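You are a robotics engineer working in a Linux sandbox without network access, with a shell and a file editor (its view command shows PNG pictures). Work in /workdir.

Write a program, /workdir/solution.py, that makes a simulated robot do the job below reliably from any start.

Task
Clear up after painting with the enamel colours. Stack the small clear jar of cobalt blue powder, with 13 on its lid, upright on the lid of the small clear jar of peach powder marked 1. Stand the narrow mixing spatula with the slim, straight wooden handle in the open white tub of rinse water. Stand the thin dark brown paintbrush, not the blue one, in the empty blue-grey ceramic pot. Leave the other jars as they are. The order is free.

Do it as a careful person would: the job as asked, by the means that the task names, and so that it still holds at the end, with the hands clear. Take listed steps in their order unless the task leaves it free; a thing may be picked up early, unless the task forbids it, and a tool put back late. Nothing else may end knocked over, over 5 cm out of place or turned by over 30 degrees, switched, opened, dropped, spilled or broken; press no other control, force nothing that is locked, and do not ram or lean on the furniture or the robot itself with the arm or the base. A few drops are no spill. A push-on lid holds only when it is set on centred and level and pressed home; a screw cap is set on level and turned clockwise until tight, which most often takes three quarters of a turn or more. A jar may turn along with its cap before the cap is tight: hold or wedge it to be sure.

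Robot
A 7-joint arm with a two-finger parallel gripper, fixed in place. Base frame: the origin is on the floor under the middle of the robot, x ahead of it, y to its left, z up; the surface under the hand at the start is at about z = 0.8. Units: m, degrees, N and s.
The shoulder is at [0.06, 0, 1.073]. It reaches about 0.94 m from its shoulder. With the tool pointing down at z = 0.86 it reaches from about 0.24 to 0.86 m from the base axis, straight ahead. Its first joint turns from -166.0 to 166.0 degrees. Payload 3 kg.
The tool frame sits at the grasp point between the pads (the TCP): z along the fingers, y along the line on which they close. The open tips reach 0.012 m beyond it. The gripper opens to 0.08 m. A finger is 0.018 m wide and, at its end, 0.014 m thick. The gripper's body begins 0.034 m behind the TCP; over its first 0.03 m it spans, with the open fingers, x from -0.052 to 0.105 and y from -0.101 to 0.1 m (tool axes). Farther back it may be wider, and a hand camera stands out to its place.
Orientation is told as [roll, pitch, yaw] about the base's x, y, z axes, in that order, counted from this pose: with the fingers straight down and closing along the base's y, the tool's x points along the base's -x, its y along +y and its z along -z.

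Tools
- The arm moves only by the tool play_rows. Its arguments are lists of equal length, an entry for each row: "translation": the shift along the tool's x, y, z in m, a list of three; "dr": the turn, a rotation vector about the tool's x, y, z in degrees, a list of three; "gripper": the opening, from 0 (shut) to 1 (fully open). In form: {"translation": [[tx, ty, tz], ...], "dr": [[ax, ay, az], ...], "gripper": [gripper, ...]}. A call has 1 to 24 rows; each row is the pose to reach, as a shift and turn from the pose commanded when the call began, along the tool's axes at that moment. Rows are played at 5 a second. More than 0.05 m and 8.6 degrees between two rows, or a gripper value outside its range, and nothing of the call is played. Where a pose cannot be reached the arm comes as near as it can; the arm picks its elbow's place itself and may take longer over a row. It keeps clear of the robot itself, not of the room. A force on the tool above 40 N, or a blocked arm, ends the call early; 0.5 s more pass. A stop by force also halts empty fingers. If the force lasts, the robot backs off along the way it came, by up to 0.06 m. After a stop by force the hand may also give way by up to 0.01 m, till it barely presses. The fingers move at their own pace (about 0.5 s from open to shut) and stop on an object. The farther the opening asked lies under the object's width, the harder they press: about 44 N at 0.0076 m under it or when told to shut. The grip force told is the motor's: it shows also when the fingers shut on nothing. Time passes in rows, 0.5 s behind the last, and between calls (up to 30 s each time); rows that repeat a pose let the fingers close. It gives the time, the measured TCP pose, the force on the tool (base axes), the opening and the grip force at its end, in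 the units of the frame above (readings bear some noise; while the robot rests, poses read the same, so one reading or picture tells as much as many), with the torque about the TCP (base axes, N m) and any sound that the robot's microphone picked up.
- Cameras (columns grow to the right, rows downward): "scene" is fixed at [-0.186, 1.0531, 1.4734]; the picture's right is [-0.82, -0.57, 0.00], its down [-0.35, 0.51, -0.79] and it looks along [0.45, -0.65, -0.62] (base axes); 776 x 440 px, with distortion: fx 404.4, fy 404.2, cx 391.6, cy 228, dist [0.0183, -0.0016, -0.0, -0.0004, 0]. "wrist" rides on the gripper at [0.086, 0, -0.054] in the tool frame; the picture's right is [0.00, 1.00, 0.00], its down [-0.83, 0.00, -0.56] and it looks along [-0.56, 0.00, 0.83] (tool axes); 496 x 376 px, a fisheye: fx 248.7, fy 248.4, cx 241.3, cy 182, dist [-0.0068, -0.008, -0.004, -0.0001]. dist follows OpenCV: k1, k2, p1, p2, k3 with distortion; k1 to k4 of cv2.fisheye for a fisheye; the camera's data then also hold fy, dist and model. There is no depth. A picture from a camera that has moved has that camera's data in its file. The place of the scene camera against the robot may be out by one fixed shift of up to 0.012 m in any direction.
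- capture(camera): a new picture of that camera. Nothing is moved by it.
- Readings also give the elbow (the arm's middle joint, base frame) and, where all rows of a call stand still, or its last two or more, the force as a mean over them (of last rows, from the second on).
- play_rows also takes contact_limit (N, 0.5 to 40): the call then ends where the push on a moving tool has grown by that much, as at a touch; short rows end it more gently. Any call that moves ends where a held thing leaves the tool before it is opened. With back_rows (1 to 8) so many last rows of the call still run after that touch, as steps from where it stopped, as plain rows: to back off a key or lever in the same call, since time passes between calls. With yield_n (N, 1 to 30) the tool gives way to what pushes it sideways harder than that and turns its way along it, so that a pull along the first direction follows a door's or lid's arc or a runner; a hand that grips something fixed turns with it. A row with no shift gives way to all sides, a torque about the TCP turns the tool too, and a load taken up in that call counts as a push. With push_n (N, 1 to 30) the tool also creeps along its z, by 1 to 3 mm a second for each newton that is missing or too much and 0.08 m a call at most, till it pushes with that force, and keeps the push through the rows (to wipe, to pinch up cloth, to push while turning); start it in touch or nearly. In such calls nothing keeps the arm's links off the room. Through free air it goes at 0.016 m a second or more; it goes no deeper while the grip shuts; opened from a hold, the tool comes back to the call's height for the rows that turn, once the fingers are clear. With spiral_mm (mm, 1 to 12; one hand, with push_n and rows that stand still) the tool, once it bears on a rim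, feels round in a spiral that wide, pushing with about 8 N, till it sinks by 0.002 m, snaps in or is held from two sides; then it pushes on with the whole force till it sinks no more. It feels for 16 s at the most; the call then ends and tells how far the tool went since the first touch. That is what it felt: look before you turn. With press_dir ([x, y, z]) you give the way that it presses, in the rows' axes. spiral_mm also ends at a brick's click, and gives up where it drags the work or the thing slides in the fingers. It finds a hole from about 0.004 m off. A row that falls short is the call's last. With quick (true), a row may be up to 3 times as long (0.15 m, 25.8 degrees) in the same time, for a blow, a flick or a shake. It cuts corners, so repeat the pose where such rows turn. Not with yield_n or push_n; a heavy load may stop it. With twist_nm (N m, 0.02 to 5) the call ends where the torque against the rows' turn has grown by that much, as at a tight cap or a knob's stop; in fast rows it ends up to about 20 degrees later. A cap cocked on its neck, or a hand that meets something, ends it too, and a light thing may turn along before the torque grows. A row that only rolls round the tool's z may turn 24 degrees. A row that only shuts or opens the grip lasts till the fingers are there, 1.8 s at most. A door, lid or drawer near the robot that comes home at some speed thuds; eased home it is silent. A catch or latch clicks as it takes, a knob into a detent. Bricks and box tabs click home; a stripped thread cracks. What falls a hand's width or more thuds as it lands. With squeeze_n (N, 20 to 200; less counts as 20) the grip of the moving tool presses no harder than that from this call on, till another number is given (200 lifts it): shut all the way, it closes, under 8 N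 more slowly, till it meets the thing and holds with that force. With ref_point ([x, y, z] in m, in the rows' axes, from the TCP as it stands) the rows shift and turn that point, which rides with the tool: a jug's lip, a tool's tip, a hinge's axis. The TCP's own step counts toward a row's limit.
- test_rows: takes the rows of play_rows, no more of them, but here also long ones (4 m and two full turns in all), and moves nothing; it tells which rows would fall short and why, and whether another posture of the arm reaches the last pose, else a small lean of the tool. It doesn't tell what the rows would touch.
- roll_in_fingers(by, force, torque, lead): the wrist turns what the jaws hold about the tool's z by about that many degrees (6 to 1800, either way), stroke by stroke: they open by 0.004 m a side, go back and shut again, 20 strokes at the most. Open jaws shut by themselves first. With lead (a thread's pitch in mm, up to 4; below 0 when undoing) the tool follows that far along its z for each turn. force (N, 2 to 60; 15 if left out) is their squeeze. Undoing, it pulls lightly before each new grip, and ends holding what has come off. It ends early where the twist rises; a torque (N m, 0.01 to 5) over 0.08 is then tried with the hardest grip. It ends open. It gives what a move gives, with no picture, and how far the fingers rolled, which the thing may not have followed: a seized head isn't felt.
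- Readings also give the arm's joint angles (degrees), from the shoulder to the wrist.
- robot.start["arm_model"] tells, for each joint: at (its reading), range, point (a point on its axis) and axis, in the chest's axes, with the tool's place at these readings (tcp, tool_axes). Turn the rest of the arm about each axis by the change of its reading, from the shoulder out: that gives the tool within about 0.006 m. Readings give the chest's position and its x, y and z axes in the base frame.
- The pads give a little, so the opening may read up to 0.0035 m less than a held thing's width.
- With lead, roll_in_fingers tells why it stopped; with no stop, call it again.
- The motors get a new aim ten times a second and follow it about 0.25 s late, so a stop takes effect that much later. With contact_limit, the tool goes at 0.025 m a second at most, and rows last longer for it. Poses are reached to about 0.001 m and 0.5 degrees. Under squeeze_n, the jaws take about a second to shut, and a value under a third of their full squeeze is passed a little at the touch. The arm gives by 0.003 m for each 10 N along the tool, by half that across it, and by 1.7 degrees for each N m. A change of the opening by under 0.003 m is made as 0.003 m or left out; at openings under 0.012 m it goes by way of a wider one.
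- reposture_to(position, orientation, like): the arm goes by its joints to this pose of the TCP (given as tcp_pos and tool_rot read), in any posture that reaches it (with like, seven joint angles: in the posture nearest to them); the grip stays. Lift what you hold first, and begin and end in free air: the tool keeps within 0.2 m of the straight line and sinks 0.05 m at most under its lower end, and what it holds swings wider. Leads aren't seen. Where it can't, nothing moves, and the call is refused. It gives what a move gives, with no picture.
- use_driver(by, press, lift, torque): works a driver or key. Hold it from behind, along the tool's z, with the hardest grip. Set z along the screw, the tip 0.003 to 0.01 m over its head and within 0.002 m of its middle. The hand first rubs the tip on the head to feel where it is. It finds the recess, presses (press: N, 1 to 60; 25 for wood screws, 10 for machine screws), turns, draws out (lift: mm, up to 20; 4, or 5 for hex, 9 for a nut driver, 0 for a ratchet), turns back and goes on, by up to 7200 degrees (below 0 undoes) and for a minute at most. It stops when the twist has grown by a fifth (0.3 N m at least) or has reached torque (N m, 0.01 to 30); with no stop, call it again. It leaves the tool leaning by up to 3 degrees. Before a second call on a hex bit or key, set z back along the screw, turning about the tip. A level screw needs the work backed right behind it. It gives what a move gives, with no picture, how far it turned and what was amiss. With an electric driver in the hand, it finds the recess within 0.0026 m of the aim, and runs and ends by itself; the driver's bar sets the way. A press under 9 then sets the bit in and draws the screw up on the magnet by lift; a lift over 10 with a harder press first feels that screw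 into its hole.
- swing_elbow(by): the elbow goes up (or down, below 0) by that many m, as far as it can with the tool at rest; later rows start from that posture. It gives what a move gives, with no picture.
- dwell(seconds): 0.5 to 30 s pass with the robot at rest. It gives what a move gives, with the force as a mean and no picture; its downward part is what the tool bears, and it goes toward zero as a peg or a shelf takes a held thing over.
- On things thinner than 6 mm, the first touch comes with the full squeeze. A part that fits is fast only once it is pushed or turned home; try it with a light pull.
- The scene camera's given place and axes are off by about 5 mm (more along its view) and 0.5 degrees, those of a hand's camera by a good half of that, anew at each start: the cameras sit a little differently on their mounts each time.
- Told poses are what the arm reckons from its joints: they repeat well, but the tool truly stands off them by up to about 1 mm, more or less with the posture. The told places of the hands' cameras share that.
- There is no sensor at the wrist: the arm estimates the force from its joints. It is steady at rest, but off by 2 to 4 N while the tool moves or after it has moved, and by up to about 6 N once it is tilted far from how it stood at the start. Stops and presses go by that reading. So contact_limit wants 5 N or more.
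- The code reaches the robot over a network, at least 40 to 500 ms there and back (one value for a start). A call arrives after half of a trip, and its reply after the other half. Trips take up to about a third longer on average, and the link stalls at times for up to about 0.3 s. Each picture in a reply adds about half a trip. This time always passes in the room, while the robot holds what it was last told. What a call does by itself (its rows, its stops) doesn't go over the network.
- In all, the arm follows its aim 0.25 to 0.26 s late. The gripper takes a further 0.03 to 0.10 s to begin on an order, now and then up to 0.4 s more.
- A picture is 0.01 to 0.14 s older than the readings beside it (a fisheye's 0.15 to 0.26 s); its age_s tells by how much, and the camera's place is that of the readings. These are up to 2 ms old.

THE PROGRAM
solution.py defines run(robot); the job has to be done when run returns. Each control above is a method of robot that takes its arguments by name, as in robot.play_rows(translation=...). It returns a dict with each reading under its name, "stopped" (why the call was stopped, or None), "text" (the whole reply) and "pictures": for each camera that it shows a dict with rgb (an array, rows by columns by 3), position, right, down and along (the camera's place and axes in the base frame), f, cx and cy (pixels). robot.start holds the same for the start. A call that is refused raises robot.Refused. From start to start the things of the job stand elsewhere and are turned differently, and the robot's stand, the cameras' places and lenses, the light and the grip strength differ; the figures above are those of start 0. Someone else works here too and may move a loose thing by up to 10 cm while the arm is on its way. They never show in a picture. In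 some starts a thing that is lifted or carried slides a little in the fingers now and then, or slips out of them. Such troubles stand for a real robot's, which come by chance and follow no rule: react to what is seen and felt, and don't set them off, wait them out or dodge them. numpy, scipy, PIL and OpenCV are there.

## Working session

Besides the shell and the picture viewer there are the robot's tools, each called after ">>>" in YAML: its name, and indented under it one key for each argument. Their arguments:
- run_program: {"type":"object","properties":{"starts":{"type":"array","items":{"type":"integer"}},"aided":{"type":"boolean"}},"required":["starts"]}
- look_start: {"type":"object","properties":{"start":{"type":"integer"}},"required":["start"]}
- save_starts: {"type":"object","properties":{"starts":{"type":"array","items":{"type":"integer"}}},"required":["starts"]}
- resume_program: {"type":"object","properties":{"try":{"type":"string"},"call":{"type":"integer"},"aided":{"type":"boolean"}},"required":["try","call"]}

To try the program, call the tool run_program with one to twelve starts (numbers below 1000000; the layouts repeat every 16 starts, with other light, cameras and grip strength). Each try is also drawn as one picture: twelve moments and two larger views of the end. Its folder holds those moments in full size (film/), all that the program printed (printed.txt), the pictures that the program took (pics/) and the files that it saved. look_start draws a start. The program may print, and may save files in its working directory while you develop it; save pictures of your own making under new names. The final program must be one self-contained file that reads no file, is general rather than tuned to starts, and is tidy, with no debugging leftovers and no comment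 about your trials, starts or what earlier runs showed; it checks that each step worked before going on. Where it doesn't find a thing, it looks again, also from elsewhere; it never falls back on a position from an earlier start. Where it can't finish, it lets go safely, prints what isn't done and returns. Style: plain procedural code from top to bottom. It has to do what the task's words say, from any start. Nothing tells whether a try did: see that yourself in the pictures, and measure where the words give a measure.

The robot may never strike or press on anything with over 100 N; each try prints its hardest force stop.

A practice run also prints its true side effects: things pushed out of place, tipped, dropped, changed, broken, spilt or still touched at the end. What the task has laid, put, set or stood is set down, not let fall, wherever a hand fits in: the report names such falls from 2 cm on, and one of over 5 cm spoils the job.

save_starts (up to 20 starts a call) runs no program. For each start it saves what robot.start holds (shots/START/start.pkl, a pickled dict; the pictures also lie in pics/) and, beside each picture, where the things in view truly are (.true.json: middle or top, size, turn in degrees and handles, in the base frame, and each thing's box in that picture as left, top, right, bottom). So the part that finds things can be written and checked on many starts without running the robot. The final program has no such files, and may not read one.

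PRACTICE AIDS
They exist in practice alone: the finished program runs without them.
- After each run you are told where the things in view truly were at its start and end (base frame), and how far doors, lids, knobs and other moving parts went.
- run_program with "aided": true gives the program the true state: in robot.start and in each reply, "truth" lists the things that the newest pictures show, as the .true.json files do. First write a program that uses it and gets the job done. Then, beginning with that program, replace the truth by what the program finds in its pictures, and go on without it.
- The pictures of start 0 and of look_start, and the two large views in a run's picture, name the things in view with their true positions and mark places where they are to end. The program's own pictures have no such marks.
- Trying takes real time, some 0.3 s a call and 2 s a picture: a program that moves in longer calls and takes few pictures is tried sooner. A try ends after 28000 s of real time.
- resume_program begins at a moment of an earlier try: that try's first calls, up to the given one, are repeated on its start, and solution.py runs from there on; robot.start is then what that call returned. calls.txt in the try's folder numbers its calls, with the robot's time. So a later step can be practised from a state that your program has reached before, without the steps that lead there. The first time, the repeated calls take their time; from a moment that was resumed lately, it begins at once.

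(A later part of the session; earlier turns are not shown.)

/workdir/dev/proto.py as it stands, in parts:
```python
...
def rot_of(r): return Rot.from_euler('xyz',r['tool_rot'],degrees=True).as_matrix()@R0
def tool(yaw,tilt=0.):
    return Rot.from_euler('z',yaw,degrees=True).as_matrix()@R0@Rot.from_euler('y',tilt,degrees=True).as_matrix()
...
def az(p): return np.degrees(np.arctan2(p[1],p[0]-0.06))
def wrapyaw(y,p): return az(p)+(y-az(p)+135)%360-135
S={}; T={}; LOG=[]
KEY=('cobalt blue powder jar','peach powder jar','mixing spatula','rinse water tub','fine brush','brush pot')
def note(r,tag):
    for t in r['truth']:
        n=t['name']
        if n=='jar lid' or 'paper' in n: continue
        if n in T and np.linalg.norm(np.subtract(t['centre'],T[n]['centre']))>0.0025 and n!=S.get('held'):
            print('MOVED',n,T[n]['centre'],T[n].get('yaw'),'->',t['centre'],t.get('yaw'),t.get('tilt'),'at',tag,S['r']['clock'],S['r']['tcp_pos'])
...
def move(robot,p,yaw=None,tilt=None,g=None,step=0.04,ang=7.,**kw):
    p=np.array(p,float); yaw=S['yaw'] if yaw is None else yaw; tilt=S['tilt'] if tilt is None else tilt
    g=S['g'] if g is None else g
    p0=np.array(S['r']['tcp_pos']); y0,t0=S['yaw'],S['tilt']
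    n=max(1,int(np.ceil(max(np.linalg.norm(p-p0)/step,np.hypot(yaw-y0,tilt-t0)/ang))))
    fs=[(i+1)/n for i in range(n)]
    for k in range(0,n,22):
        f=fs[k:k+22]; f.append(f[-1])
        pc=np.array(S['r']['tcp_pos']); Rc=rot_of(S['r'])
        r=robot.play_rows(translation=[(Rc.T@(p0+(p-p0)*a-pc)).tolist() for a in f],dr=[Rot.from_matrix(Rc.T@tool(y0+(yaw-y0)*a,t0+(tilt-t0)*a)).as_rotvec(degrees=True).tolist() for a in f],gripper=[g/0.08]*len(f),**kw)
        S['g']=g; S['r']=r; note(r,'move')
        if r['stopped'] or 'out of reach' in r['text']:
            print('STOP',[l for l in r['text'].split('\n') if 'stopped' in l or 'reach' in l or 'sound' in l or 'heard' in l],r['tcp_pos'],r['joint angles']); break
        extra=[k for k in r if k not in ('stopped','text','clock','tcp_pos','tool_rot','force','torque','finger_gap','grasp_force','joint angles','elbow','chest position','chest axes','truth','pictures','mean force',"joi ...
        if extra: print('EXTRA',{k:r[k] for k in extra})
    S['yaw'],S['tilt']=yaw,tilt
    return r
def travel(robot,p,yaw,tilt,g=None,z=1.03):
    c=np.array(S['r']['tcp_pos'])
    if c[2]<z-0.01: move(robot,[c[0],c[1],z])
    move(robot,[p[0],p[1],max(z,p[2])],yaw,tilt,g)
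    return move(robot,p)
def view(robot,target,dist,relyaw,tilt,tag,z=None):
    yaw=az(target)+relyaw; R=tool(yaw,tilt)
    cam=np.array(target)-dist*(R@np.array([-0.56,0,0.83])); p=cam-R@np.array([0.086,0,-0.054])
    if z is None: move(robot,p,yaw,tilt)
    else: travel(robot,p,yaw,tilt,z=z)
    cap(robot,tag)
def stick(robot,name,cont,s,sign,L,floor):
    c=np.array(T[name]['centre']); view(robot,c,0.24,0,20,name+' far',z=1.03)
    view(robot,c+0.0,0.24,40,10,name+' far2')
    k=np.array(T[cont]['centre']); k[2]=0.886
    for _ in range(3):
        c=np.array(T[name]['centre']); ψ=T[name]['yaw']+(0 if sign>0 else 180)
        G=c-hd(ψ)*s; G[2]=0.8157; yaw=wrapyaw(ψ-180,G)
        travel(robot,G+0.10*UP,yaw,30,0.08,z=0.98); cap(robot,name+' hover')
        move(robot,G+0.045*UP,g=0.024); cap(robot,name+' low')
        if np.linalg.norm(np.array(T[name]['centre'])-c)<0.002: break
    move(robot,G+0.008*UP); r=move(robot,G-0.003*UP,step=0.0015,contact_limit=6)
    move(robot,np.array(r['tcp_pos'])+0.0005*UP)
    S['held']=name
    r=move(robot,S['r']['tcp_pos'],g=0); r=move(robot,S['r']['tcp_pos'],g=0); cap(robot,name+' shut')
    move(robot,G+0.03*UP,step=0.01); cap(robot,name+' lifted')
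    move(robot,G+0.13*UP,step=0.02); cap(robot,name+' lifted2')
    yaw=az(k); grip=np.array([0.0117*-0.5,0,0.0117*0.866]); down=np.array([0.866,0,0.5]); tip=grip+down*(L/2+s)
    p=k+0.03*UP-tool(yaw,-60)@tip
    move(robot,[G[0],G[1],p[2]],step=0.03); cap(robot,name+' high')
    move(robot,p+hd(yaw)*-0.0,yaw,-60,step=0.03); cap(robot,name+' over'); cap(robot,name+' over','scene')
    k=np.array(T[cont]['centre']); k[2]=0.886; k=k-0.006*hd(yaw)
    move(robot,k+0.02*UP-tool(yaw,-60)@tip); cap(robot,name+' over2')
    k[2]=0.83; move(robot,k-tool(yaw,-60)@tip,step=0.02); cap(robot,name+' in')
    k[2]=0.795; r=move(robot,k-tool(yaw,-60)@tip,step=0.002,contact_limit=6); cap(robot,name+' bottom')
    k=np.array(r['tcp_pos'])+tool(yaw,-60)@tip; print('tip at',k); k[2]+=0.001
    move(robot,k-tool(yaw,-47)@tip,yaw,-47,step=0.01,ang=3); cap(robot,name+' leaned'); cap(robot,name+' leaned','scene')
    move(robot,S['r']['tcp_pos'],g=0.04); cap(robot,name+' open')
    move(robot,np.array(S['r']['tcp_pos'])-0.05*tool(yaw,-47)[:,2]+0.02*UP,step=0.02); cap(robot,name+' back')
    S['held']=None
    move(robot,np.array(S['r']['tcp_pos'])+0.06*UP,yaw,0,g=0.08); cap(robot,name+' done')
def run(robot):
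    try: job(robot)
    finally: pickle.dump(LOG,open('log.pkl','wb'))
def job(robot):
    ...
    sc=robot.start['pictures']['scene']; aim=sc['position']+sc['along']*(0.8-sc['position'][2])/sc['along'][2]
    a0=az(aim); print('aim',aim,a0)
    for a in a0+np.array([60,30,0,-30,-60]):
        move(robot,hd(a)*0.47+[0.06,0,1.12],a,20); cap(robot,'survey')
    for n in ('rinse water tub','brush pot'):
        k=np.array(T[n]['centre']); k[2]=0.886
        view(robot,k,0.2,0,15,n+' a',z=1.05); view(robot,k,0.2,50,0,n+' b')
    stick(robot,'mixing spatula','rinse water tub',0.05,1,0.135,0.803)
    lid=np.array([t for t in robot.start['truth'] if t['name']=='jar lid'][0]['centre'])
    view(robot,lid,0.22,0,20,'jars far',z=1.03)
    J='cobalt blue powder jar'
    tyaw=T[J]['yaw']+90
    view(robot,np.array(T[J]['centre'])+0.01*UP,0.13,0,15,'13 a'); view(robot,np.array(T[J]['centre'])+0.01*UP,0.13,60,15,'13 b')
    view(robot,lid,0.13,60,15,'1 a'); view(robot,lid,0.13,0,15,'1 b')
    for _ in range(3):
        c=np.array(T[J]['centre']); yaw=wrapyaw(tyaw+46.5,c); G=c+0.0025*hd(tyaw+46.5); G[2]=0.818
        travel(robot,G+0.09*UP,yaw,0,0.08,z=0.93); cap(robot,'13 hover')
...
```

```bash
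cd /workdir; grep -v "held move" runs/004_start2/printed.txt | cut -c1-220 | head -40
```

```text
aim [0.53826612 0.42789535 0.8       ] 41.818375443346035
STOP ['out of reach, approached as far as the arm can: row 9 (row 9: the arm is stretched; short by 0.017 m and 1.0 degrees)'] [0.777, -0.0091, 1.0582] [6.2, 59.5, -24.6, 27.2, 20.1, 111.0, -3.2]
STOP ['out of reach, approached as far as the arm can: row 1 (row 1: the arm is stretched; short by 0.03 m and 2.0 degrees)'] [0.7795, -0.0064, 1.0517] [6.1, 60.2, -23.9, 26.7, 19.6, 110.5, -3.8]
STOP ["stopped in row 8: the force on the tool changed by as much as was asked; the commanded pose now lies on the row's line, as far along as the tool got"] [0.3535, 0.3638, 0.8149] [50.9, 25.3, 5.3, 124.0, -21.4, 58.5,
  held mixing spatula shut mixing spatula [37.5 -0.2 34.7] [0.354, 0.314, 0.804] -90.0 1 [0.8, 0.809] 0.0091 24.8
  held mixing spatula lifted mixing spatula [37.5  0.1 34.5] [0.354, 0.314, 0.835] -90.0 0 [0.831, 0.839] 0.0091 24.9
  held mixing spatula lifted2 mixing spatula [37.5 -0.2 34. ] [0.354, 0.314, 0.935] -90.0 0 [0.93, 0.939] 0.0091 25.0
  held mixing spatula high mixing spatula [37.4 -0.2 35.1] [0.354, 0.315, 1.022] -90.0 0 [1.018, 1.027] 0.0091 24.9
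  held mixing spatula over mixing spatula [36.9 -1.  34.5] [0.82, 0.014, 0.984] -12.0 90 [0.917, 1.052] 0.0091 25.0
  held mixing spatula over mixing spatula [37.4 -1.  33.6] [0.819, 0.014, 0.984] -6.0 90 [0.917, 1.052] 0.0091 25.0
  held mixing spatula over2 mixing spatula [36.9  0.  33.8] [0.812, 0.013, 0.975] 7.0 90 [0.907, 1.042] 0.0091 25.4
  held mixing spatula in mixing spatula [36.4 -0.7 34.3] [0.813, 0.013, 0.899] 2.0 90 [0.831, 0.966] 0.0091 24.6
STOP ["stopped in row 18: the force on the tool changed by as much as was asked; the commanded pose now lies on the row's line, as far along as the tool got"] [0.8008, 0.0143, 0.9185] [33.8, 42.7, -34.1, 95.3, 155.0, 13.
  held mixing spatula bottom mixing spatula [36.4 -0.5 33.9] [0.812, 0.014, 0.87] -175.0 90 [0.802, 0.937] 0.0091 25.1
tip at [0.81249925 0.0145158  0.80100273]
  held mixing spatula leaned mixing spatula [36.7  0.3 33.8] [0.828, 0.015, 0.869] 180.0 77 [0.802, 0.935] 0.0091 25.0
  held mixing spatula leaned mixing spatula [36.7  0.3 33.8] [0.828, 0.015, 0.869] 180.0 77 [0.802, 0.935] 0.0091 25.0
  held mixing spatula open mixing spatula [46.  -1.  40.3] [0.826, 0.014, 0.858] -179.0 55 [0.8, 0.916] 0.0403 0.0
  held mixing spatula back mixing spatula [ 59.8  -0.8 104.3] [0.826, 0.014, 0.858] -179.0 55 [0.8, 0.916] 0.0403 0.0
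  held 13 shut cobalt blue powder jar [ 1.5 -0.2  9.1] [0.612, 0.363, 0.809] -90.0 0 [0.8, 0.818] 0.0362 24.7
  held 13 lifted cobalt blue powder jar [ 2.4 -0.4  9.4] [0.611, 0.362, 0.836] -90.0 0 [0.827, 0.845] 0.0362 24.6
  held 13 over cobalt blue powder jar [ 1.5 -0.6  9.3] [0.534, 0.357, 0.837] -90.0 0 [0.828, 0.846] 0.0362 24.3
STOP ["stopped in row 8: the force on the tool changed by as much as was asked; the commanded pose now lies on the row's line, as far along as the tool got"] [0.5346, 0.3594, 0.8377] [77.9, 37.0, -41.7, 115.4, 37.1, 41.5
  held 13 down cobalt blue powder jar [2.1 0.2 8.7] [0.533, 0.358, 0.829] -90.0 0 [0.82, 0.838] 0.0362 24.9
  held 13 open cobalt blue powder jar [ 1.4 -0.5  8.7] [0.534, 0.358, 0.829] -90.0 0 [0.82, 0.837] 0.0504 0.1
STOP ['out of reach, approached as far as the arm can: row 7 (row 7: the arm is stretched; short by 0.012 m and 3.0 degrees)'] [0.5776, 0.5058, 1.0285] [56.4, 61.4, -35.7, 31.4, 25.8, 107.6, -17.1]
Traceback (most recent call last):
  File "solution.py", line 83, in run
    try: job(robot)
         ~~~^^^^^^^
  File "solution.py", line 120, in job
    stick(robot,'fine brush','brush pot',0.035,-1,0.182,0.806)
    ~~~~~^^^^^^^^^^^^^^^^^^^^^^^^^^^^^^^^^^^^^^^^^^^^^^^^^^^^^
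  File "solution.py", line 53, in stick
    c=np.array(T[name]['centre']); view(robot,c,0.24,0,20,name+' far',z=1.03)
                                   ~~~~^^^^^^^^^^^^^^^^^^^^^^^^^^^^^^^^^^^^^^
```

View /workdir/runs/004_start2/film.png

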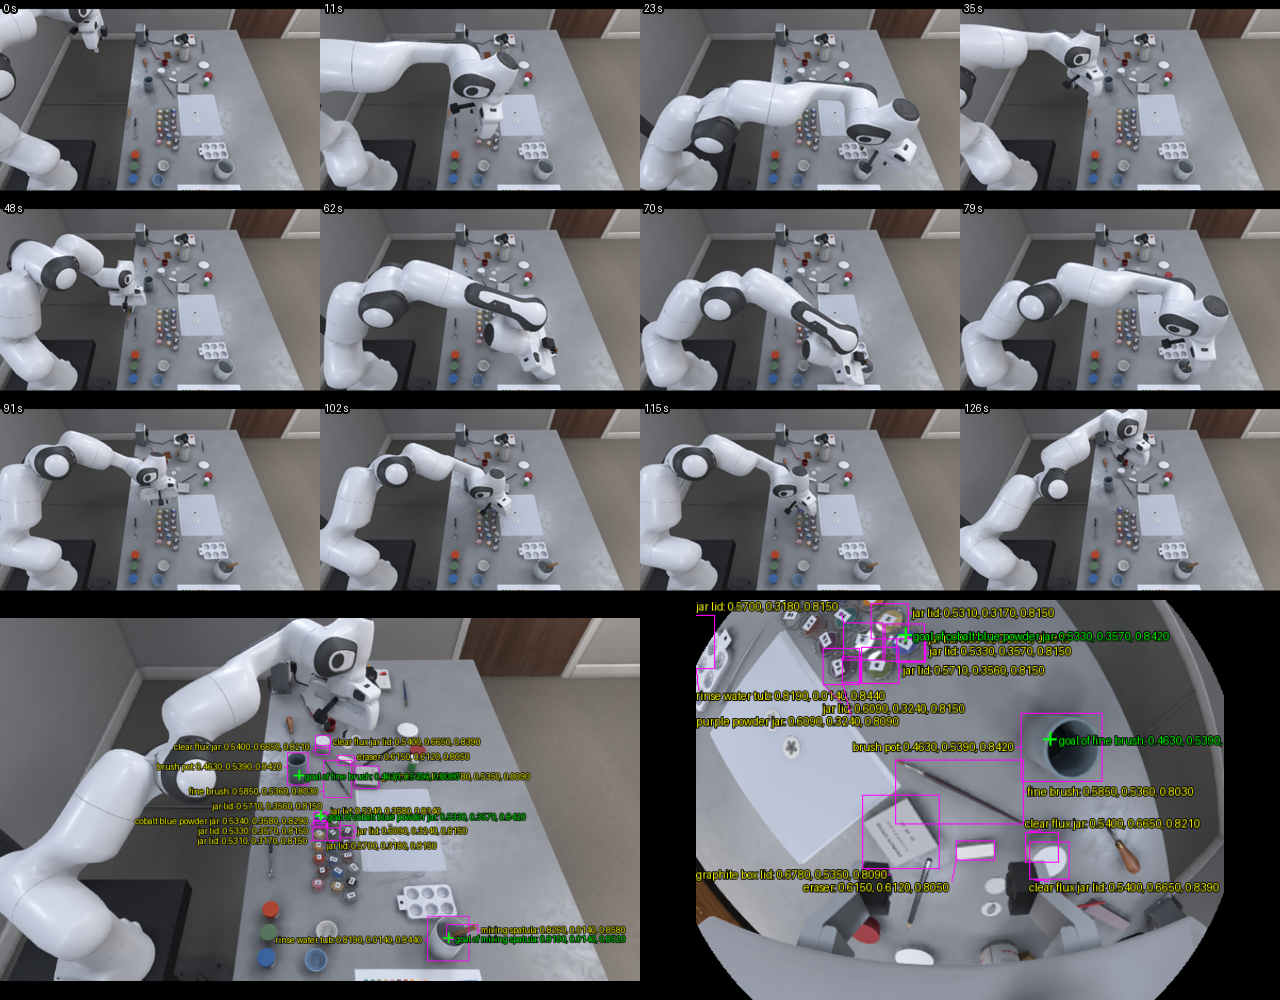

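```bash
cd /workdir; python3 - <<'E'
s=open('dev/proto.py').read()
s=s.replace("S={}; T={}; LOG=[]","""S={}; T={}; LOG=[]
import builtins
def print(*a):
    with open('log.txt','a') as f: builtins.print(*a,file=f)
def stretch(p,R):
    v=np.array(p)-0.207*R[:,2]-[0.06,0,1.073]; a=v@R[:,2]
    return np.hypot(a,np.linalg.norm(v-a*R[:,2])-0.088)""")
s=s.replace("""    yaw=az(target)+relyaw; R=tool(yaw,tilt)
    cam=np.array(target)-dist*(R@np.array([-0.56,0,0.83])); p=cam-R@np.array([0.086,0,-0.054])
""","""    yaw=az(target)+relyaw
    for tilt in range(tilt,-40,-5):
        R=tool(yaw,tilt)
        cam=np.array(target)-dist*(R@np.array([-0.56,0,0.83])); p=cam-R@np.array([0.086,0,-0.054])
        if stretch(p,R)<0.70 and (z is None or stretch([p[0],p[1],z],R)<0.705): break
""")
s=s.replace("r['tcp_pos'],r['joint angles']); break","r['tcp_pos'],r['joint angles']); S['yaw'],S['tilt']=yaw,tilt; Rm=rot_of(r); yy=np.degrees(np.arctan2(-Rm[0,1],Rm[1,1])); S['yaw']=yaw+(yy-yaw+180)%360-180; S['tilt']=np.degrees(np.arctan2(Rm[2,0],-Rm[2,2])); return r")
s=s.replace("travel(robot,G+0.10*UP,yaw,30,0.08,z=0.98)","travel(robot,G+0.10*UP,yaw,30,0.08,z=0.95)")
s=s.replace("lid=np.array([t for t in robot.start['truth'] if t['name']=='jar lid'][0]['centre'])","lid=np.array([t for t in S['r']['truth'] if t['name']=='jar lid'][0]['centre'])")
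s=s.replace("""    finally: pickle""","""    except Exception as e:
        import traceback; print(traceback.format_exc())
    finally: pickle""")
open('dev/proto.py','w').write(s)
E
cp dev/proto.py solution.py
```

```text
(no output)
```

>>> run_program:
  starts: [16,19,21,22,23,24,25,27]
  aided: true

```text
start 16: the program ran to its end; ended at 195 s after 149 calls; force stops 0; side effects: none; picture: runs/005_start16/film.png
truly, at the start (base frame, m): cobalt blue powder jar middle [0.282, 0.653, 0.809], turned -45.0 degrees; jar lid middle [0.231, 0.594, 0.815], turned -45.0 degrees; mixing spatula middle [0.191, 0.4, 0.804], turned -47.0 degrees; rinse water tub middle [0.535, 0.469, 0.844], turned -35.0 degrees; fine brush middle [0.141, 0.757, 0.803], turned -18.0 degrees; brush pot middle [0.147, 0.58, 0.842], turned -42.0 degrees; sky blue paint pot lid middle [0.415, 0.243, 0.827], turned -45.0 degrees; leaf green paint pot lid middle [0.375, 0.282, 0.827], turned -45.0 degrees; sky blue paint pot middle [0.415, 0.243, 0.815], turned -45.0 degrees; leaf green paint pot middle [0.375, 0.282, 0.815], turned -45.0 degrees; red paint pot lid middle [0.336, 0.322, 0.827], turned -45.0 degrees; red paint pot middle [0.336, 0.322, 0.815], turned -45.0 degrees; pocket scale middle [0.555, 0.159, 0.809], turned -45.0 degrees; blue mixing dish middle [0.495, 0.318, 0.81], turned -45.0 degrees; white mixing dish middle [0.467, 0.382, 0.81], turned -45.0 degrees; timer dial middle [0.655, 0.046, 0.827], turned to 0.0 degrees (shut 0.0, open 300.0)
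truly, at the end (base frame, m): cobalt blue powder jar middle [0.232, 0.589, 0.829], turned 61.0 degrees; jar lid middle [0.231, 0.594, 0.815], turned -45.0 degrees; mixing spatula middle [0.54, 0.473, 0.858], turned -136.0 degrees; rinse water tub middle [0.535, 0.469, 0.844], turned -35.0 degrees; fine brush middle [0.141, 0.757, 0.803], turned -18.0 degrees; brush pot middle [0.13, 0.564, 0.842], turned -47.0 degrees; jar lid middle [0.232, 0.589, 0.834], turned 61.0 degrees; jar lid middle [0.257, 0.565, 0.815], turned -45.0 degrees; peach powder jar middle [0.231, 0.594, 0.809], turned -45.0 degrees; jar lid middle [0.258, 0.621, 0.815], turned -45.0 degrees; powder spoon middle [0.211, 0.425, 0.803], turned -41.0 degrees; jar lid middle [0.284, 0.537, 0.815], turned -45.0 degrees; jar lid middle [0.285, 0.592, 0.815], turned -45.0 degrees; olive green powder jar middle [0.258, 0.621, 0.809], turned -45.0 degrees; jar lid middle [0.312, 0.51, 0.815], turned -45.0 degrees; jar lid middle [0.315, 0.56, 0.815], turned -45.0 degrees
truly, parts that move: timer dial turns from 0 (shut) to 300 (open) degrees: 0 at the start, 0 to 0 on the way, 0 at the end; scale tare key slides from 0 (shut) to 2 (open) mm: -0 at the start, -0 to -0 on the way, -0 at the end; scale power key slides from 0 (shut) to 2 (open) mm: -0 at the start, -0 to -0 on the way, -0 at the end; timer start key slides from 0 (shut) to 2 (open) mm: -0 at the start, -0 to -0 on the way, -0 at the end

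start 19: the program ran to its end; ended at 194 s after 142 calls; force stops 0; side effects: none; picture: runs/005_start19/film.png
truly, at the start (base frame, m): cobalt blue powder jar middle [0.561, 0.262, 0.809], turned -90.0 degrees; jar lid middle [0.483, 0.257, 0.815], turned -90.0 degrees; mixing spatula middle [0.338, 0.337, 0.804], turned 178.0 degrees; rinse water tub middle [0.729, -0.082, 0.844], turned -171.0 degrees; fine brush middle [0.535, 0.436, 0.803], turned -63.0 degrees; brush pot middle [0.356, 0.449, 0.842], turned -56.0 degrees; leaf green paint pot lid middle [0.365, -0.066, 0.827], turned -90.0 degrees; red paint pot lid middle [0.365, -0.01, 0.827], turned -90.0 degrees; sky blue paint pot lid middle [0.365, -0.122, 0.827], turned -90.0 degrees; white mixing dish middle [0.5, -0.06, 0.81], turned -90.0 degrees; jar lid middle [0.477, 0.067, 0.815], turned -90.0 degrees; blue mixing dish middle [0.475, -0.125, 0.81], turned -90.0 degrees; leaf green paint pot middle [0.365, -0.066, 0.815], turned -90.0 degrees; jar lid middle [0.527, 0.059, 0.815], turned -90.0 degrees; red paint pot middle [0.365, -0.01, 0.815], turned -90.0 degrees; jar lid middle [0.56, 0.032, 0.815], turned -90.0 degrees
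truly, at the end (base frame, m): cobalt blue powder jar middle [0.484, 0.257, 0.829], turned -90.0 degrees; jar lid middle [0.483, 0.257, 0.815], turned -90.0 degrees; mixing spatula middle [0.736, -0.081, 0.858], turned 177.0 degrees; rinse water tub middle [0.729, -0.082, 0.844], turned -171.0 degrees; fine brush middle [0.368, 0.467, 0.883], turned 57.0 degrees; brush pot middle [0.356, 0.449, 0.842], turned -56.0 degrees; clear flux jar lid middle [0.49, 0.565, 0.839], turned -90.0 degrees; jar lid middle [0.484, 0.257, 0.834], turned -90.0 degrees; clear flux jar middle [0.49, 0.565, 0.821], turned -90.0 degrees; peach powder jar middle [0.483, 0.257, 0.809], turned -90.0 degrees; jar lid middle [0.521, 0.257, 0.815], turned -90.0 degrees; eraser middle [0.565, 0.512, 0.805], turned -28.0 degrees; jar lid middle [0.481, 0.217, 0.815], turned -90.0 degrees; olive green powder jar middle [0.521, 0.257, 0.809], turned -90.0 degrees; steel burnisher middle [0.382, 0.649, 0.808], turned -80.0 degrees; powder spoon middle [0.35, 0.151, 0.803], turned -86.0 degrees
truly, parts that move: scale tare key slides from 0 (shut) to 2 (open) mm: -0 at the start, -0 to -0 on the way, -0 at the end; scale power key slides from 0 (shut) to 2 (open) mm: -0 at the start, -0 to -0 on the way, -0 at the end; timer dial turns from 0 (shut) to 300 (open) degrees: 0 at the start, 0 to 0 on the way, 0 at the end; timer start key slides from 0 (shut) to 2 (open) mm: -0 at the start, -0 to -0 on the way, -0 at the end; pipette bulb slides from 0 (shut) to 3 (open) mm: -0 at the start, -0 to -0 on the way, -0 at the end

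start 21: the program ran to its end; ended at 170 s after 142 calls; force stops 0; side effects: jar/cap is still touched; picture: runs/005_start21/film.png
truly, at the start (base frame, m): jar lid middle [0.583, 0.257, 0.815], turned -90.0 degrees; mixing spatula middle [0.41, 0.202, 0.804], turned 99.0 degrees; rinse water tub middle [0.72, -0.095, 0.844], turned -90.0 degrees; fine brush middle [0.635, 0.436, 0.803], turned -63.0 degrees; brush pot middle [0.457, 0.516, 0.842], turned 177.0 degrees; powder spoon middle [0.45, 0.151, 0.803], turned -86.0 degrees; jar lid middle [0.581, 0.217, 0.815], turned -90.0 degrees; jar lid middle [0.581, 0.178, 0.815], turned -90.0 degrees; jar lid middle [0.581, 0.14, 0.815], turned -90.0 degrees; jar lid middle [0.621, 0.256, 0.815], turned -90.0 degrees; jar lid middle [0.62, 0.218, 0.815], turned -90.0 degrees; jar lid middle [0.619, 0.173, 0.815], turned -90.0 degrees; jar lid middle [0.591, 0.103, 0.815], turned -90.0 degrees; jar lid middle [0.619, 0.134, 0.815], turned -90.0 degrees; jar lid middle [0.578, 0.066, 0.815], turned -90.0 degrees; jar lid middle [0.659, 0.224, 0.815], turned -90.0 degrees
truly, at the end (base frame, m): cobalt blue powder jar middle [0.458, 0.482, 1.076], turned -82.0 degrees; jar lid middle [0.583, 0.257, 0.815], turned -90.0 degrees; mixing spatula middle [0.726, -0.098, 0.858], turned 171.0 degrees; rinse water tub middle [0.72, -0.095, 0.844], turned -90.0 degrees; fine brush middle [0.634, 0.435, 0.803], turned -62.0 degrees; brush pot middle [0.457, 0.516, 0.842], turned 177.0 degrees; jar lid middle [0.458, 0.482, 1.082], turned -82.0 degrees; clear flux jar lid middle [0.59, 0.565, 0.839], turned -90.0 degrees; clear flux jar middle [0.59, 0.565, 0.821], turned -90.0 degrees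; steel burnisher middle [0.482, 0.649, 0.808], turned -80.0 degrees; eraser middle [0.665, 0.512, 0.805], turned -28.0 degrees; red enamel sifter middle [0.589, 0.688, 0.815], turned 145.0 degrees; blank white disc middle [0.675, 0.585, 0.801], turned -90.0 degrees; peach powder jar middle [0.583, 0.257, 0.809], turned -90.0 degrees; graphite box lid middle [0.728, 0.435, 0.809], turned -96.0 degrees; sprayer button middle [0.75, 0.725, 0.966], slid to -0.0 (shut 0.0, open 0.004)
truly, parts that move: scale tare key slides from 0 (shut) to 2 (open) mm: -0 at the start, -0 to -0 on the way, -0 at the end; scale power key slides from 0 (shut) to 2 (open) mm: -0 at the start, -0 to -0 on the way, -0 at the end; timer start key slides from 0 (shut) to 2 (open) mm: -0 at the start, -0 to -0 on the way, -0 at the end; sprayer button slides from 0 (shut) to 4 (open) mm: -0 at the start, -0 to -0 on the way, -0 at the end; pipette bulb slides from 0 (shut) to 3 (open) mm: -0 at the start, -0 to -0 on the way, -0 at the end

start 22: the program ran to its end; ended at 148 s after 142 calls; force stops 1, the hardest at 46 N; side effects: jar/cap is still touched; picture: runs/005_start22/film.png
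truly, at the start (base frame, m): cobalt blue powder jar middle [0.611, 0.312, 0.809], turned -90.0 degrees; jar lid middle [0.533, 0.307, 0.815], turned -90.0 degrees; mixing spatula middle [0.437, 0.349, 0.804], turned -119.0 degrees; rinse water tub middle [0.646, -0.007, 0.844], turned -6.0 degrees; fine brush middle [0.585, 0.486, 0.803], turned -63.0 degrees; brush pot middle [0.408, 0.483, 0.842], turned -4.0 degrees; powder spoon middle [0.4, 0.201, 0.803], turned -86.0 degrees; jar lid middle [0.531, 0.267, 0.815], turned -90.0 degrees; peach powder jar middle [0.533, 0.307, 0.809], turned -90.0 degrees; jar lid middle [0.571, 0.306, 0.815], turned -90.0 degrees; yellow powder jar middle [0.531, 0.267, 0.809], turned -90.0 degrees; jar lid middle [0.531, 0.228, 0.815], turned -90.0 degrees; jar lid middle [0.57, 0.268, 0.815], turned -90.0 degrees; olive green powder jar middle [0.571, 0.306, 0.809], turned -90.0 degrees; orange powder jar middle [0.531, 0.228, 0.809], turned -90.0 degrees; leaf green powder jar middle [0.57, 0.268, 0.809], turned -90.0 degrees
truly, at the end (base frame, m): cobalt blue powder jar middle [0.379, 0.482, 1.184], turned -82.0 degrees; jar lid middle [0.533, 0.307, 0.815], turned -90.0 degrees; mixing spatula middle [0.437, 0.349, 0.804], turned -119.0 degrees; rinse water tub middle [0.646, -0.007, 0.844], turned -6.0 degrees; fine brush middle [0.584, 0.487, 0.803], turned -64.0 degrees; brush pot middle [0.408, 0.486, 0.842], turned -5.0 degrees; jar lid middle [0.379, 0.482, 1.19], turned -82.0 degrees; clear flux jar lid middle [0.54, 0.615, 0.839], turned -90.0 degrees; clear flux jar middle [0.54, 0.615, 0.821], turned -90.0 degrees; peach powder jar middle [0.533, 0.307, 0.809], turned -90.0 degrees; jar lid middle [0.571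, 0.306, 0.815], turned -90.0 degrees; jar lid middle [0.531, 0.267, 0.815], turned -90.0 degrees
truly, parts that move: scale power key slides from 0 (shut) to 2 (open) mm: -0 at the start, -0 to -0 on the way, -0 at the end; scale tare key slides from 0 (shut) to 2 (open) mm: -0 at the start, -0 to -0 on the way, -0 at the end; timer start key slides from 0 (shut) to 2 (open) mm: -0 at the start, -0 to -0 on the way, -0 at the end; timer dial turns from 0 (shut) to 300 (open) degrees: 0 at the start, 0 to 0 on the way, 0 at the end

start 23: the program ran to its end; ended at 143 s after 142 calls; force stops 0; side effects: none; picture: runs/005_start23/film.png
truly, at the start (base frame, m): cobalt blue powder jar middle [0.561, 0.362, 0.809], turned -90.0 degrees; jar lid middle [0.483, 0.357, 0.815], turned -90.0 degrees; mixing spatula middle [0.414, 0.268, 0.804], turned 114.0 degrees; rinse water tub middle [0.584, 0.033, 0.844], turned -67.0 degrees; fine brush middle [0.535, 0.536, 0.803], turned -63.0 degrees; brush pot middle [0.437, 0.513, 0.842], turned -5.0 degrees; powder spoon middle [0.35, 0.251, 0.803], turned -86.0 degrees; jar lid middle [0.481, 0.317, 0.815], turned -90.0 degrees; jar lid middle [0.481, 0.279, 0.815], turned -90.0 degrees; yellow powder jar middle [0.481, 0.317, 0.809], turned -90.0 degrees; jar lid middle [0.521, 0.357, 0.815], turned -90.0 degrees; jar lid middle [0.52, 0.318, 0.815], turned -90.0 degrees; jar lid middle [0.481, 0.24, 0.815], turned -90.0 degrees
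truly, at the end (base frame, m): cobalt blue powder jar middle [0.483, 0.358, 0.829], turned -90.0 degrees; jar lid middle [0.483, 0.357, 0.815], turned -90.0 degrees; mixing spatula middle [0.59, 0.036, 0.858], turned -171.0 degrees; rinse water tub middle [0.584, 0.033, 0.844], turned -66.0 degrees; fine brush middle [0.535, 0.536, 0.803], turned -63.0 degrees; brush pot middle [0.437, 0.513, 0.842], turned -5.0 degrees; jar lid middle [0.483, 0.358, 0.834], turned -90.0 degrees; clear flux jar lid middle [0.49, 0.665, 0.839], turned -90.0 degrees; jar lid middle [0.521, 0.357, 0.815], turned -90.0 degrees; peach powder jar middle [0.483, 0.357, 0.809], turned -90.0 degrees; jar lid middle [0.481, 0.317, 0.815], turned -90.0 degrees; olive green powder jar middle [0.521, 0.357, 0.809], turned -90.0 degrees; clear flux jar middle [0.49, 0.665, 0.821], turned -90.0 degrees; jar lid middle [0.52, 0.318, 0.815], turned -90.0 degrees; eraser middle [0.565, 0.612, 0.805], turned -28.0 degrees; yellow powder jar middle [0.481, 0.317, 0.809], turned -90.0 degrees

start 24: the program ran to its end; ended at 169 s after 148 calls; force stops 0; side effects: none; picture: runs/005_start24/film.png
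truly, at the start (base frame, m): cobalt blue powder jar middle [0.211, 0.653, 0.809], turned -45.0 degrees; jar lid middle [0.16, 0.594, 0.815], turned -45.0 degrees; mixing spatula middle [0.12, 0.4, 0.804], turned -47.0 degrees; rinse water tub middle [0.464, 0.468, 0.844], turned 151.0 degrees; fine brush middle [0.07, 0.757, 0.803], turned -18.0 degrees; brush pot middle [-0.017, 0.699, 0.842], turned 37.0 degrees; jar lid middle [0.29, 0.455, 0.815], turned -45.0 degrees; jar lid middle [0.275, 0.491, 0.815], turned -45.0 degrees; jar lid middle [0.241, 0.51, 0.815], turned -45.0 degrees; red paint pot lid middle [0.265, 0.322, 0.827], turned -45.0 degrees; jar lid middle [0.214, 0.537, 0.815], turned -45.0 degrees; jar lid middle [0.272, 0.533, 0.815], turned -45.0 degrees; jar lid middle [0.306, 0.515, 0.815], turned -45.0 degrees; jar lid middle [0.331, 0.485, 0.815], turned -45.0 degrees; pink powder jar middle [0.29, 0.455, 0.809], turned -45.0 degrees; jar lid middle [0.244, 0.56, 0.815], turned -45.0 degrees
truly, at the end (base frame, m): cobalt blue powder jar middle [0.159, 0.594, 0.829], turned -45.0 degrees; jar lid middle [0.16, 0.594, 0.815], turned -45.0 degrees; rinse water tub middle [0.464, 0.468, 0.844], turned 151.0 degrees; fine brush middle [0.072, 0.758, 0.803], turned -18.0 degrees; brush pot middle [-0.017, 0.699, 0.842], turned 37.0 degrees; clear flux jar lid middle [-0.053, 0.817, 0.839], turned -45.0 degrees; clear flux jar middle [-0.053, 0.817, 0.821], turned -45.0 degrees; jar lid middle [0.159, 0.594, 0.834], turned -45.0 degrees; eraser middle [0.037, 0.832, 0.805], turned 17.0 degrees; peach powder jar middle [0.16, 0.594, 0.809], turned -45.0 degrees; jar lid middle [0.187, 0.621, 0.815], turned -45.0 degrees; graphite box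 lid middle [0.136, 0.822, 0.809], turned -51.0 degrees; olive green powder jar middle [0.187, 0.621, 0.809], turned -45.0 degrees; jar lid middle [0.186, 0.565, 0.815], turned -45.0 degrees; blank white disc middle [-0.007, 0.891, 0.801], turned -45.0 degrees; jar lid middle [0.214, 0.593, 0.815], turned -45.0 degrees
truly, parts that move: scale tare key slides from 0 (shut) to 2 (open) mm: -0 at the start, -0 to -0 on the way, -0 at the end; scale power key slides from 0 (shut) to 2 (open) mm: -0 at the start, -0 to -0 on the way, -0 at the end; timer start key slides from 0 (shut) to 2 (open) mm: -0 at the start, -0 to -0 on the way, -0 at the end; timer dial turns from 0 (shut) to 300 (open) degrees: 0 at the start, 0 to 0 on the way, 0 at the end

start 25: the program ran to its end; ended at 201 s after 148 calls; force stops 0; side effects: none; picture: runs/005_start25/film.png
truly, at the start (base frame, m): cobalt blue powder jar middle [0.611, 0.262, 0.809], turned -90.0 degrees; jar lid middle [0.533, 0.257, 0.815], turned -90.0 degrees; mixing spatula middle [0.368, 0.147, 0.804], turned -92.0 degrees; rinse water tub middle [0.767, -0.088, 0.844], turned 140.0 degrees; fine brush middle [0.585, 0.436, 0.803], turned -63.0 degrees; brush pot middle [0.431, 0.461, 0.842], turned 66.0 degrees; jar lid middle [0.528, 0.066, 0.815], turned -90.0 degrees; jar lid middle [0.577, 0.059, 0.815], turned -90.0 degrees; jar lid middle [0.61, 0.031, 0.815], turned -90.0 degrees; jar lid middle [0.541, 0.103, 0.815], turned -90.0 degrees; jar lid middle [0.58, 0.098, 0.815], turned -90.0 degrees; jar lid middle [0.614, 0.071, 0.815], turned -90.0 degrees; red paint pot lid middle [0.415, -0.01, 0.827], turned -90.0 degrees; white mixing dish middle [0.55, -0.06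, 0.81], turned -90.0 degrees; jar lid middle [0.569, 0.134, 0.815], turned -90.0 degrees; jar lid middle [0.531, 0.14, 0.815], turned -90.0 degrees
truly, at the end (base frame, m): cobalt blue powder jar middle [0.533, 0.257, 0.829], turned -90.0 degrees; jar lid middle [0.533, 0.257, 0.815], turned -90.0 degrees; mixing spatula middle [0.774, -0.09, 0.858], turned 173.0 degrees; rinse water tub middle [0.767, -0.088, 0.844], turned 140.0 degrees; fine brush middle [0.446, 0.477, 0.883], turned 52.0 degrees; brush pot middle [0.431, 0.461, 0.842], turned 66.0 degrees; clear flux jar lid middle [0.54, 0.565, 0.839], turned -90.0 degrees; clear flux jar middle [0.54, 0.565, 0.821], turned -90.0 degrees; jar lid middle [0.533, 0.257, 0.834], turned -90.0 degrees; eraser middle [0.615, 0.512, 0.805], turned -28.0 degrees; peach powder jar middle [0.533, 0.257, 0.809], turned -90.0 degrees; jar lid middle [0.571, 0.256, 0.815], turned -90.0 degrees; steel burnisher middle [0.432, 0.649, 0.808], turned -80.0 degrees; jar lid middle [0.531, 0.217, 0.815], turned -90.0 degrees; olive green powder jar middle [0.571, 0.256, 0.809], turned -90.0 degrees; yellow powder jar middle [0.531, 0.217, 0.809], turned -90.0 degrees
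truly, parts that move: scale tare key slides from 0 (shut) to 2 (open) mm: -0 at the start, -0 to -0 on the way, -0 at the end; scale power key slides from 0 (shut) to 2 (open) mm: -0 at the start, -0 to -0 on the way, -0 at the end; timer dial turns from 0 (shut) to 300 (open) degrees: 0 at the start, 0 to 0 on the way, 0 at the end; timer start key slides from 0 (shut) to 2 (open) mm: -0 at the start, -0 to -0 on the way, -0 at the end; pipette bulb slides from 0 (shut) to 3 (open) mm: -0 at the start, -0 to -0 on the way, -0 at the end

start 27: the program ran to its end; ended at 211 s after 148 calls; force stops 0; side effects: none; picture: runs/005_start27/film.png
truly, at the start (base frame, m): cobalt blue powder jar middle [0.247, 0.688, 0.809], turned -45.0 degrees; jar lid middle [0.195, 0.629, 0.815], turned -45.0 degrees; mixing spatula middle [0.343, 0.392, 0.804], turned -39.0 degrees; rinse water tub middle [0.501, 0.506, 0.844], turned -164.0 degrees; fine brush middle [0.105, 0.793, 0.803], turned -18.0 degrees; brush pot middle [0.035, 0.624, 0.842], turned -124.0 degrees; sky blue paint pot lid middle [0.38, 0.278, 0.827], turned -45.0 degrees; leaf green paint pot lid middle [0.34, 0.317, 0.827], turned -45.0 degrees; sky blue paint pot middle [0.38, 0.278, 0.815], turned -45.0 degrees; leaf green paint pot middle [0.34, 0.317, 0.815], turned -45.0 degrees; red paint pot lid middle [0.301, 0.357, 0.827], turned -45.0 degrees; pocket scale middle [0.52, 0.194, 0.809], turned -45.0 degrees; red paint pot middle [0.301, 0.357, 0.815], turned -45.0 degrees; blue mixing dish middle [0.46, 0.354, 0.81], turned -45.0 degrees; white mixing dish middle [0.431, 0.417, 0.81], turned -45.0 degrees; distilled water bottle lid middle [0.661, -0.032, 0.93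], turned -45.0 degrees
truly, at the end (base frame, m): cobalt blue powder jar middle [0.195, 0.629, 0.829], turned -45.0 degrees; jar lid middle [0.195, 0.629, 0.815], turned -45.0 degrees; mixing spatula middle [0.505, 0.511, 0.858], turned -132.0 degrees; rinse water tub middle [0.501, 0.506, 0.844], turned -163.0 degrees; fine brush middle [0.105, 0.793, 0.803], turned -18.0 degrees; brush pot middle [0.035, 0.624, 0.842], turned -124.0 degrees; jar lid middle [0.195, 0.629, 0.834], turned -45.0 degrees; jar lid middle [0.222, 0.6, 0.815], turned -45.0 degrees; peach powder jar middle [0.195, 0.629, 0.809], turned -45.0 degrees; jar lid middle [0.223, 0.656, 0.815], turned -45.0 degrees; powder spoon middle [0.176, 0.46, 0.803], turned -41.0 degrees; jar lid middle [0.249, 0.572, 0.815], turned -45.0 degrees; jar lid middle [0.249, 0.628, 0.815], turned -45.0 degrees; olive green powder jar middle [0.223, 0.656, 0.809], turned -45.0 degrees; clear flux jar lid middle [-0.018, 0.852, 0.839], turned -45.0 degrees; jar lid middle [0.272, 0.659, 0.815], turned -45.0 degrees
truly, parts that move: scale tare key slides from 0 (shut) to 2 (open) mm: -0 at the start, -0 to -0 on the way, -0 at the end; timer dial turns from 0 (shut) to 300 (open) degrees: 0 at the start, 0 to 0 on the way, 0 at the end; timer start key slides from 0 (shut) to 2 (open) mm: -0 at the start, -0 to -0 on the way, -0 at the end; scale power key slides from 0 (shut) to 2 (open) mm: -0 at the start, -0 to -0 on the way, -0 at the end
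```

```bash
cd /workdir; for s in 16 19 21 22 23 24 25 27; do echo "== $s"; grep -E "MOVED|EXTRA|Error|STOP" runs/005_start$s/log.txt | grep -v "changed by as much" | cut -c1-210 | head -6; done
```

```text
== 16
MOVED mixing spatula [0.191, 0.4, 0.804] -47.0 -> [0.232, 0.358, 0.804] -47.0 0 at move 48.2 [0.1576, 0.4367, 0.8611]
MOVED mixing spatula [0.232, 0.358, 0.804] -47.0 -> [0.247, 0.344, 0.804] -47.0 0 at mixing spatula low 48.2 [0.1576, 0.4367, 0.8611]
MOVED brush pot [0.147, 0.58, 0.842] -42.0 -> [0.13, 0.564, 0.842] -47.0 0 at move 104.1 [0.2132, 0.6132, 0.8632]
STOP ['out of reach, approached as far as the arm can: row 6 (row 6: the arm is stretched; short by 0.003 m and 7.0 degrees)'] [0.1593, 0.7378, 0.9527] [93.2, 69.6, -38.5, 28.0, 32.5, 102.1, -13.9]
STOP ['out of reach, approached as far as the arm can: row 2 (row 2: the arm is stretched; short by 0.021 m and 0.0 degrees)'] [0.1666, 0.7401, 0.9347] [91.4, 72.3, -37.1, 25.0, 31.6, 101.5, -13.5]
STOP ['out of reach, approached as far as the arm can: row 1 (row 1: the arm is stretched; short by 0.025 m and 0.0 degrees)'] [0.175, 0.7441, 0.8485] [88.0, 78.6, -26.6, 23.6, 23.6, 94.4, -12.0]
== 19
== 21
MOVED cobalt blue powder jar [0.58, 0.262, 0.829] -89.0 -> [0.578, 0.263, 0.896] -89.0 0 at move 114.1 [0.5839, 0.2589, 0.9058]
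MOVED cobalt blue powder jar [0.578, 0.263, 0.896] -89.0 -> [0.661, 0.038, 0.876] -133.0 0 at move 117.2 [0.6622, 0.0309, 0.8858]
MOVED cobalt blue powder jar [0.66, 0.039, 0.876] -133.0 -> [0.654, 0.034, 0.876] -73.0 0 at move 120.8 [0.6605, 0.0324, 0.8858]
MOVED cobalt blue powder jar [0.654, 0.034, 0.876] -73.0 -> [0.654, 0.034, 1.02] -73.0 0 at move 122.6 [0.6601, 0.0322, 1.0299]
MOVED cobalt blue powder jar [0.654, 0.034, 1.02] -73.0 -> [0.621, 0.435, 1.022] -98.0 15 at move 125.4 [0.6276, 0.4314, 1.031]
MOVED cobalt blue powder jar [0.621, 0.435, 1.022] -98.0 -> [0.622, 0.433, 0.948] -98.0 15 at move 126.7 [0.6282, 0.4297, 0.9568]
== 22
STOP ['stopped in row 2: the force on the tool passed its limit at 46 N (the readings are from after the stop); the commanded pose is now the measured one'] [0.4637, 0.3948, 0.8593] [40.9, 34.7, 6.2, 98.9, -9.4
EXTRA {'stops so far': '1, the hardest at 46 N'}
EXTRA {'stops so far': '1, the hardest at 46 N'}
EXTRA {'stops so far': '1, the hardest at 46 N'}
EXTRA {'stops so far': '1, the hardest at 46 N'}
EXTRA {'stops so far': '1, the hardest at 46 N'}
== 23
STOP ["out of reach, approached as far as the arm can: row 18 (row 18: the arm would meet the robot's body; short by 0.025 m and 7.0 degrees)"] [-0.1776, 0.3748, 1.1247] [158.2, -10.5, -34.3, 117.9, -2.7, 88.8,
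STOP ['out of reach, approached as far as the arm can: row 4 (row 4: joint 1 at its end (1 is at the shoulder); short by 0.011 m and 0.0 degrees)'] [0.5749, 0.3747, 0.8736] [163.8, -85.2, -92.0, 86.6, -76.3, 10
STOP ['out of reach, approached as far as the arm can: row 1 (row 1: joint 1 at its end (1 is at the shoulder); short by 0.003 m and 5.0 degrees)'] [0.5744, 0.3742, 0.8735] [163.8, -85.0, -92.1, 86.8, -76.4, 10
STOP ['out of reach, approached as far as the arm can: row 4 (row 4: joint 1 at its end (1 is at the shoulder); short by 0.014 m and 4.0 degrees)'] [0.5018, 0.4314, 1.0306] [163.9, -62.5, -88.8, 96.2, -62.4, 94
STOP ['out of reach, approached as far as the arm can: row 1 (row 1: joint 1 at its end (1 is at the shoulder); short by 0.031 m and 0.0 degrees)'] [0.503, 0.4311, 1.0296] [163.8, -61.3, -89.9, 96.3, -61.3, 93.
STOP ['out of reach, approached as far as the arm can: row 1 (row 1: joint 1 at its end (1 is at the shoulder); short by 0.039 m and 4.0 degrees)'] [0.5029, 0.4312, 1.0293] [163.8, -61.3, -89.9, 96.3, -61.3, 93
== 24
STOP ["out of reach, approached as far as the arm can: row 18 (row 18: the arm would meet the robot's body; short by 0.012 m and 3.0 degrees)"] [-0.1719, 0.4033, 1.1225] [144.8, -4.1, -24.4, 112.7, -0.8, 90.6, 
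MOVED mixing spatula [0.12, 0.4, 0.804] -47.0 -> [0.074, 0.43, 0.804] -48.0 0 at move 43.3 [0.086, 0.4367, 0.8604]
STOP ['out of reach, approached as far as the arm can: row 7 (row 7: the arm is stretched; short by 0.002 m and 7.0 degrees)'] [0.0891, 0.7395, 0.9527] [74.6, 73.3, 55.6, 26.7, -50.1, 106.3, 7.4]
STOP ['out of reach, approached as far as the arm can: row 5 (row 5: the arm is stretched; short by 0.009 m and 0.0 degrees)'] [0.1018, 0.7442, 0.9198] [77.7, 74.3, 40.4, 24.1, -37.9, 102.4, 3.7]
STOP ['out of reach, approached as far as the arm can: row 1 (row 1: the arm is stretched; short by 0.009 m and 0.0 degrees)'] [0.1022, 0.7427, 0.9353] [76.9, 72.2, 40.5, 26.1, -37.3, 102.8, 4.1]
== 25
MOVED mixing spatula [0.368, 0.147, 0.804] -92.0 -> [0.358, 0.118, 0.804] -92.0 0 at move 48.3 [0.37, 0.1968, 0.8605]
== 27
STOP ["out of reach, approached as far as the arm can: row 17 (row 17: the arm would meet the robot's body; short by 0.009 m and 2.0 degrees)"] [-0.1596, 0.3476, 1.124] [158.4, -18.0, -33.4, 124.4, -5.4, 87.8, 
MOVED mixing spatula [0.343, 0.392, 0.804] -39.0 -> [0.312, 0.446, 0.804] -39.0 0 at move 54.5 [0.3038, 0.4232, 0.8613]
STOP ['out of reach, approached as far as the arm can: row 4 (row 4: the arm is stretched; short by 0.003 m and 4.0 degrees)'] [0.1268, 0.7655, 0.9511] [94.3, 65.1, -24.8, 34.5, 18.8, 91.1, -22.0]
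STOP ['out of reach, approached as far as the arm can: row 1 (row 1: the arm is stretched; short by 0.014 m and 0.0 degrees)'] [0.1277, 0.7672, 0.945] [91.7, 69.4, -22.6, 26.5, 18.0, 94.2, -21.0]
STOP ['out of reach, approached as far as the arm can: row 2 (row 2: the arm is stretched; short by 0.029 m and 0.0 degrees)'] [0.1318, 0.7696, 0.9164] [91.3, 70.8, -21.0, 28.0, 16.8, 91.2, -21.2]
STOP ['out of reach, approached as far as the arm can: row 2 (row 2: the arm is stretched; short by 0.021 m and 0.0 degrees)'] [0.134, 0.7729, 0.876] [90.4, 75.3, -20.0, 25.4, 16.4, 88.8, -20.8]
```

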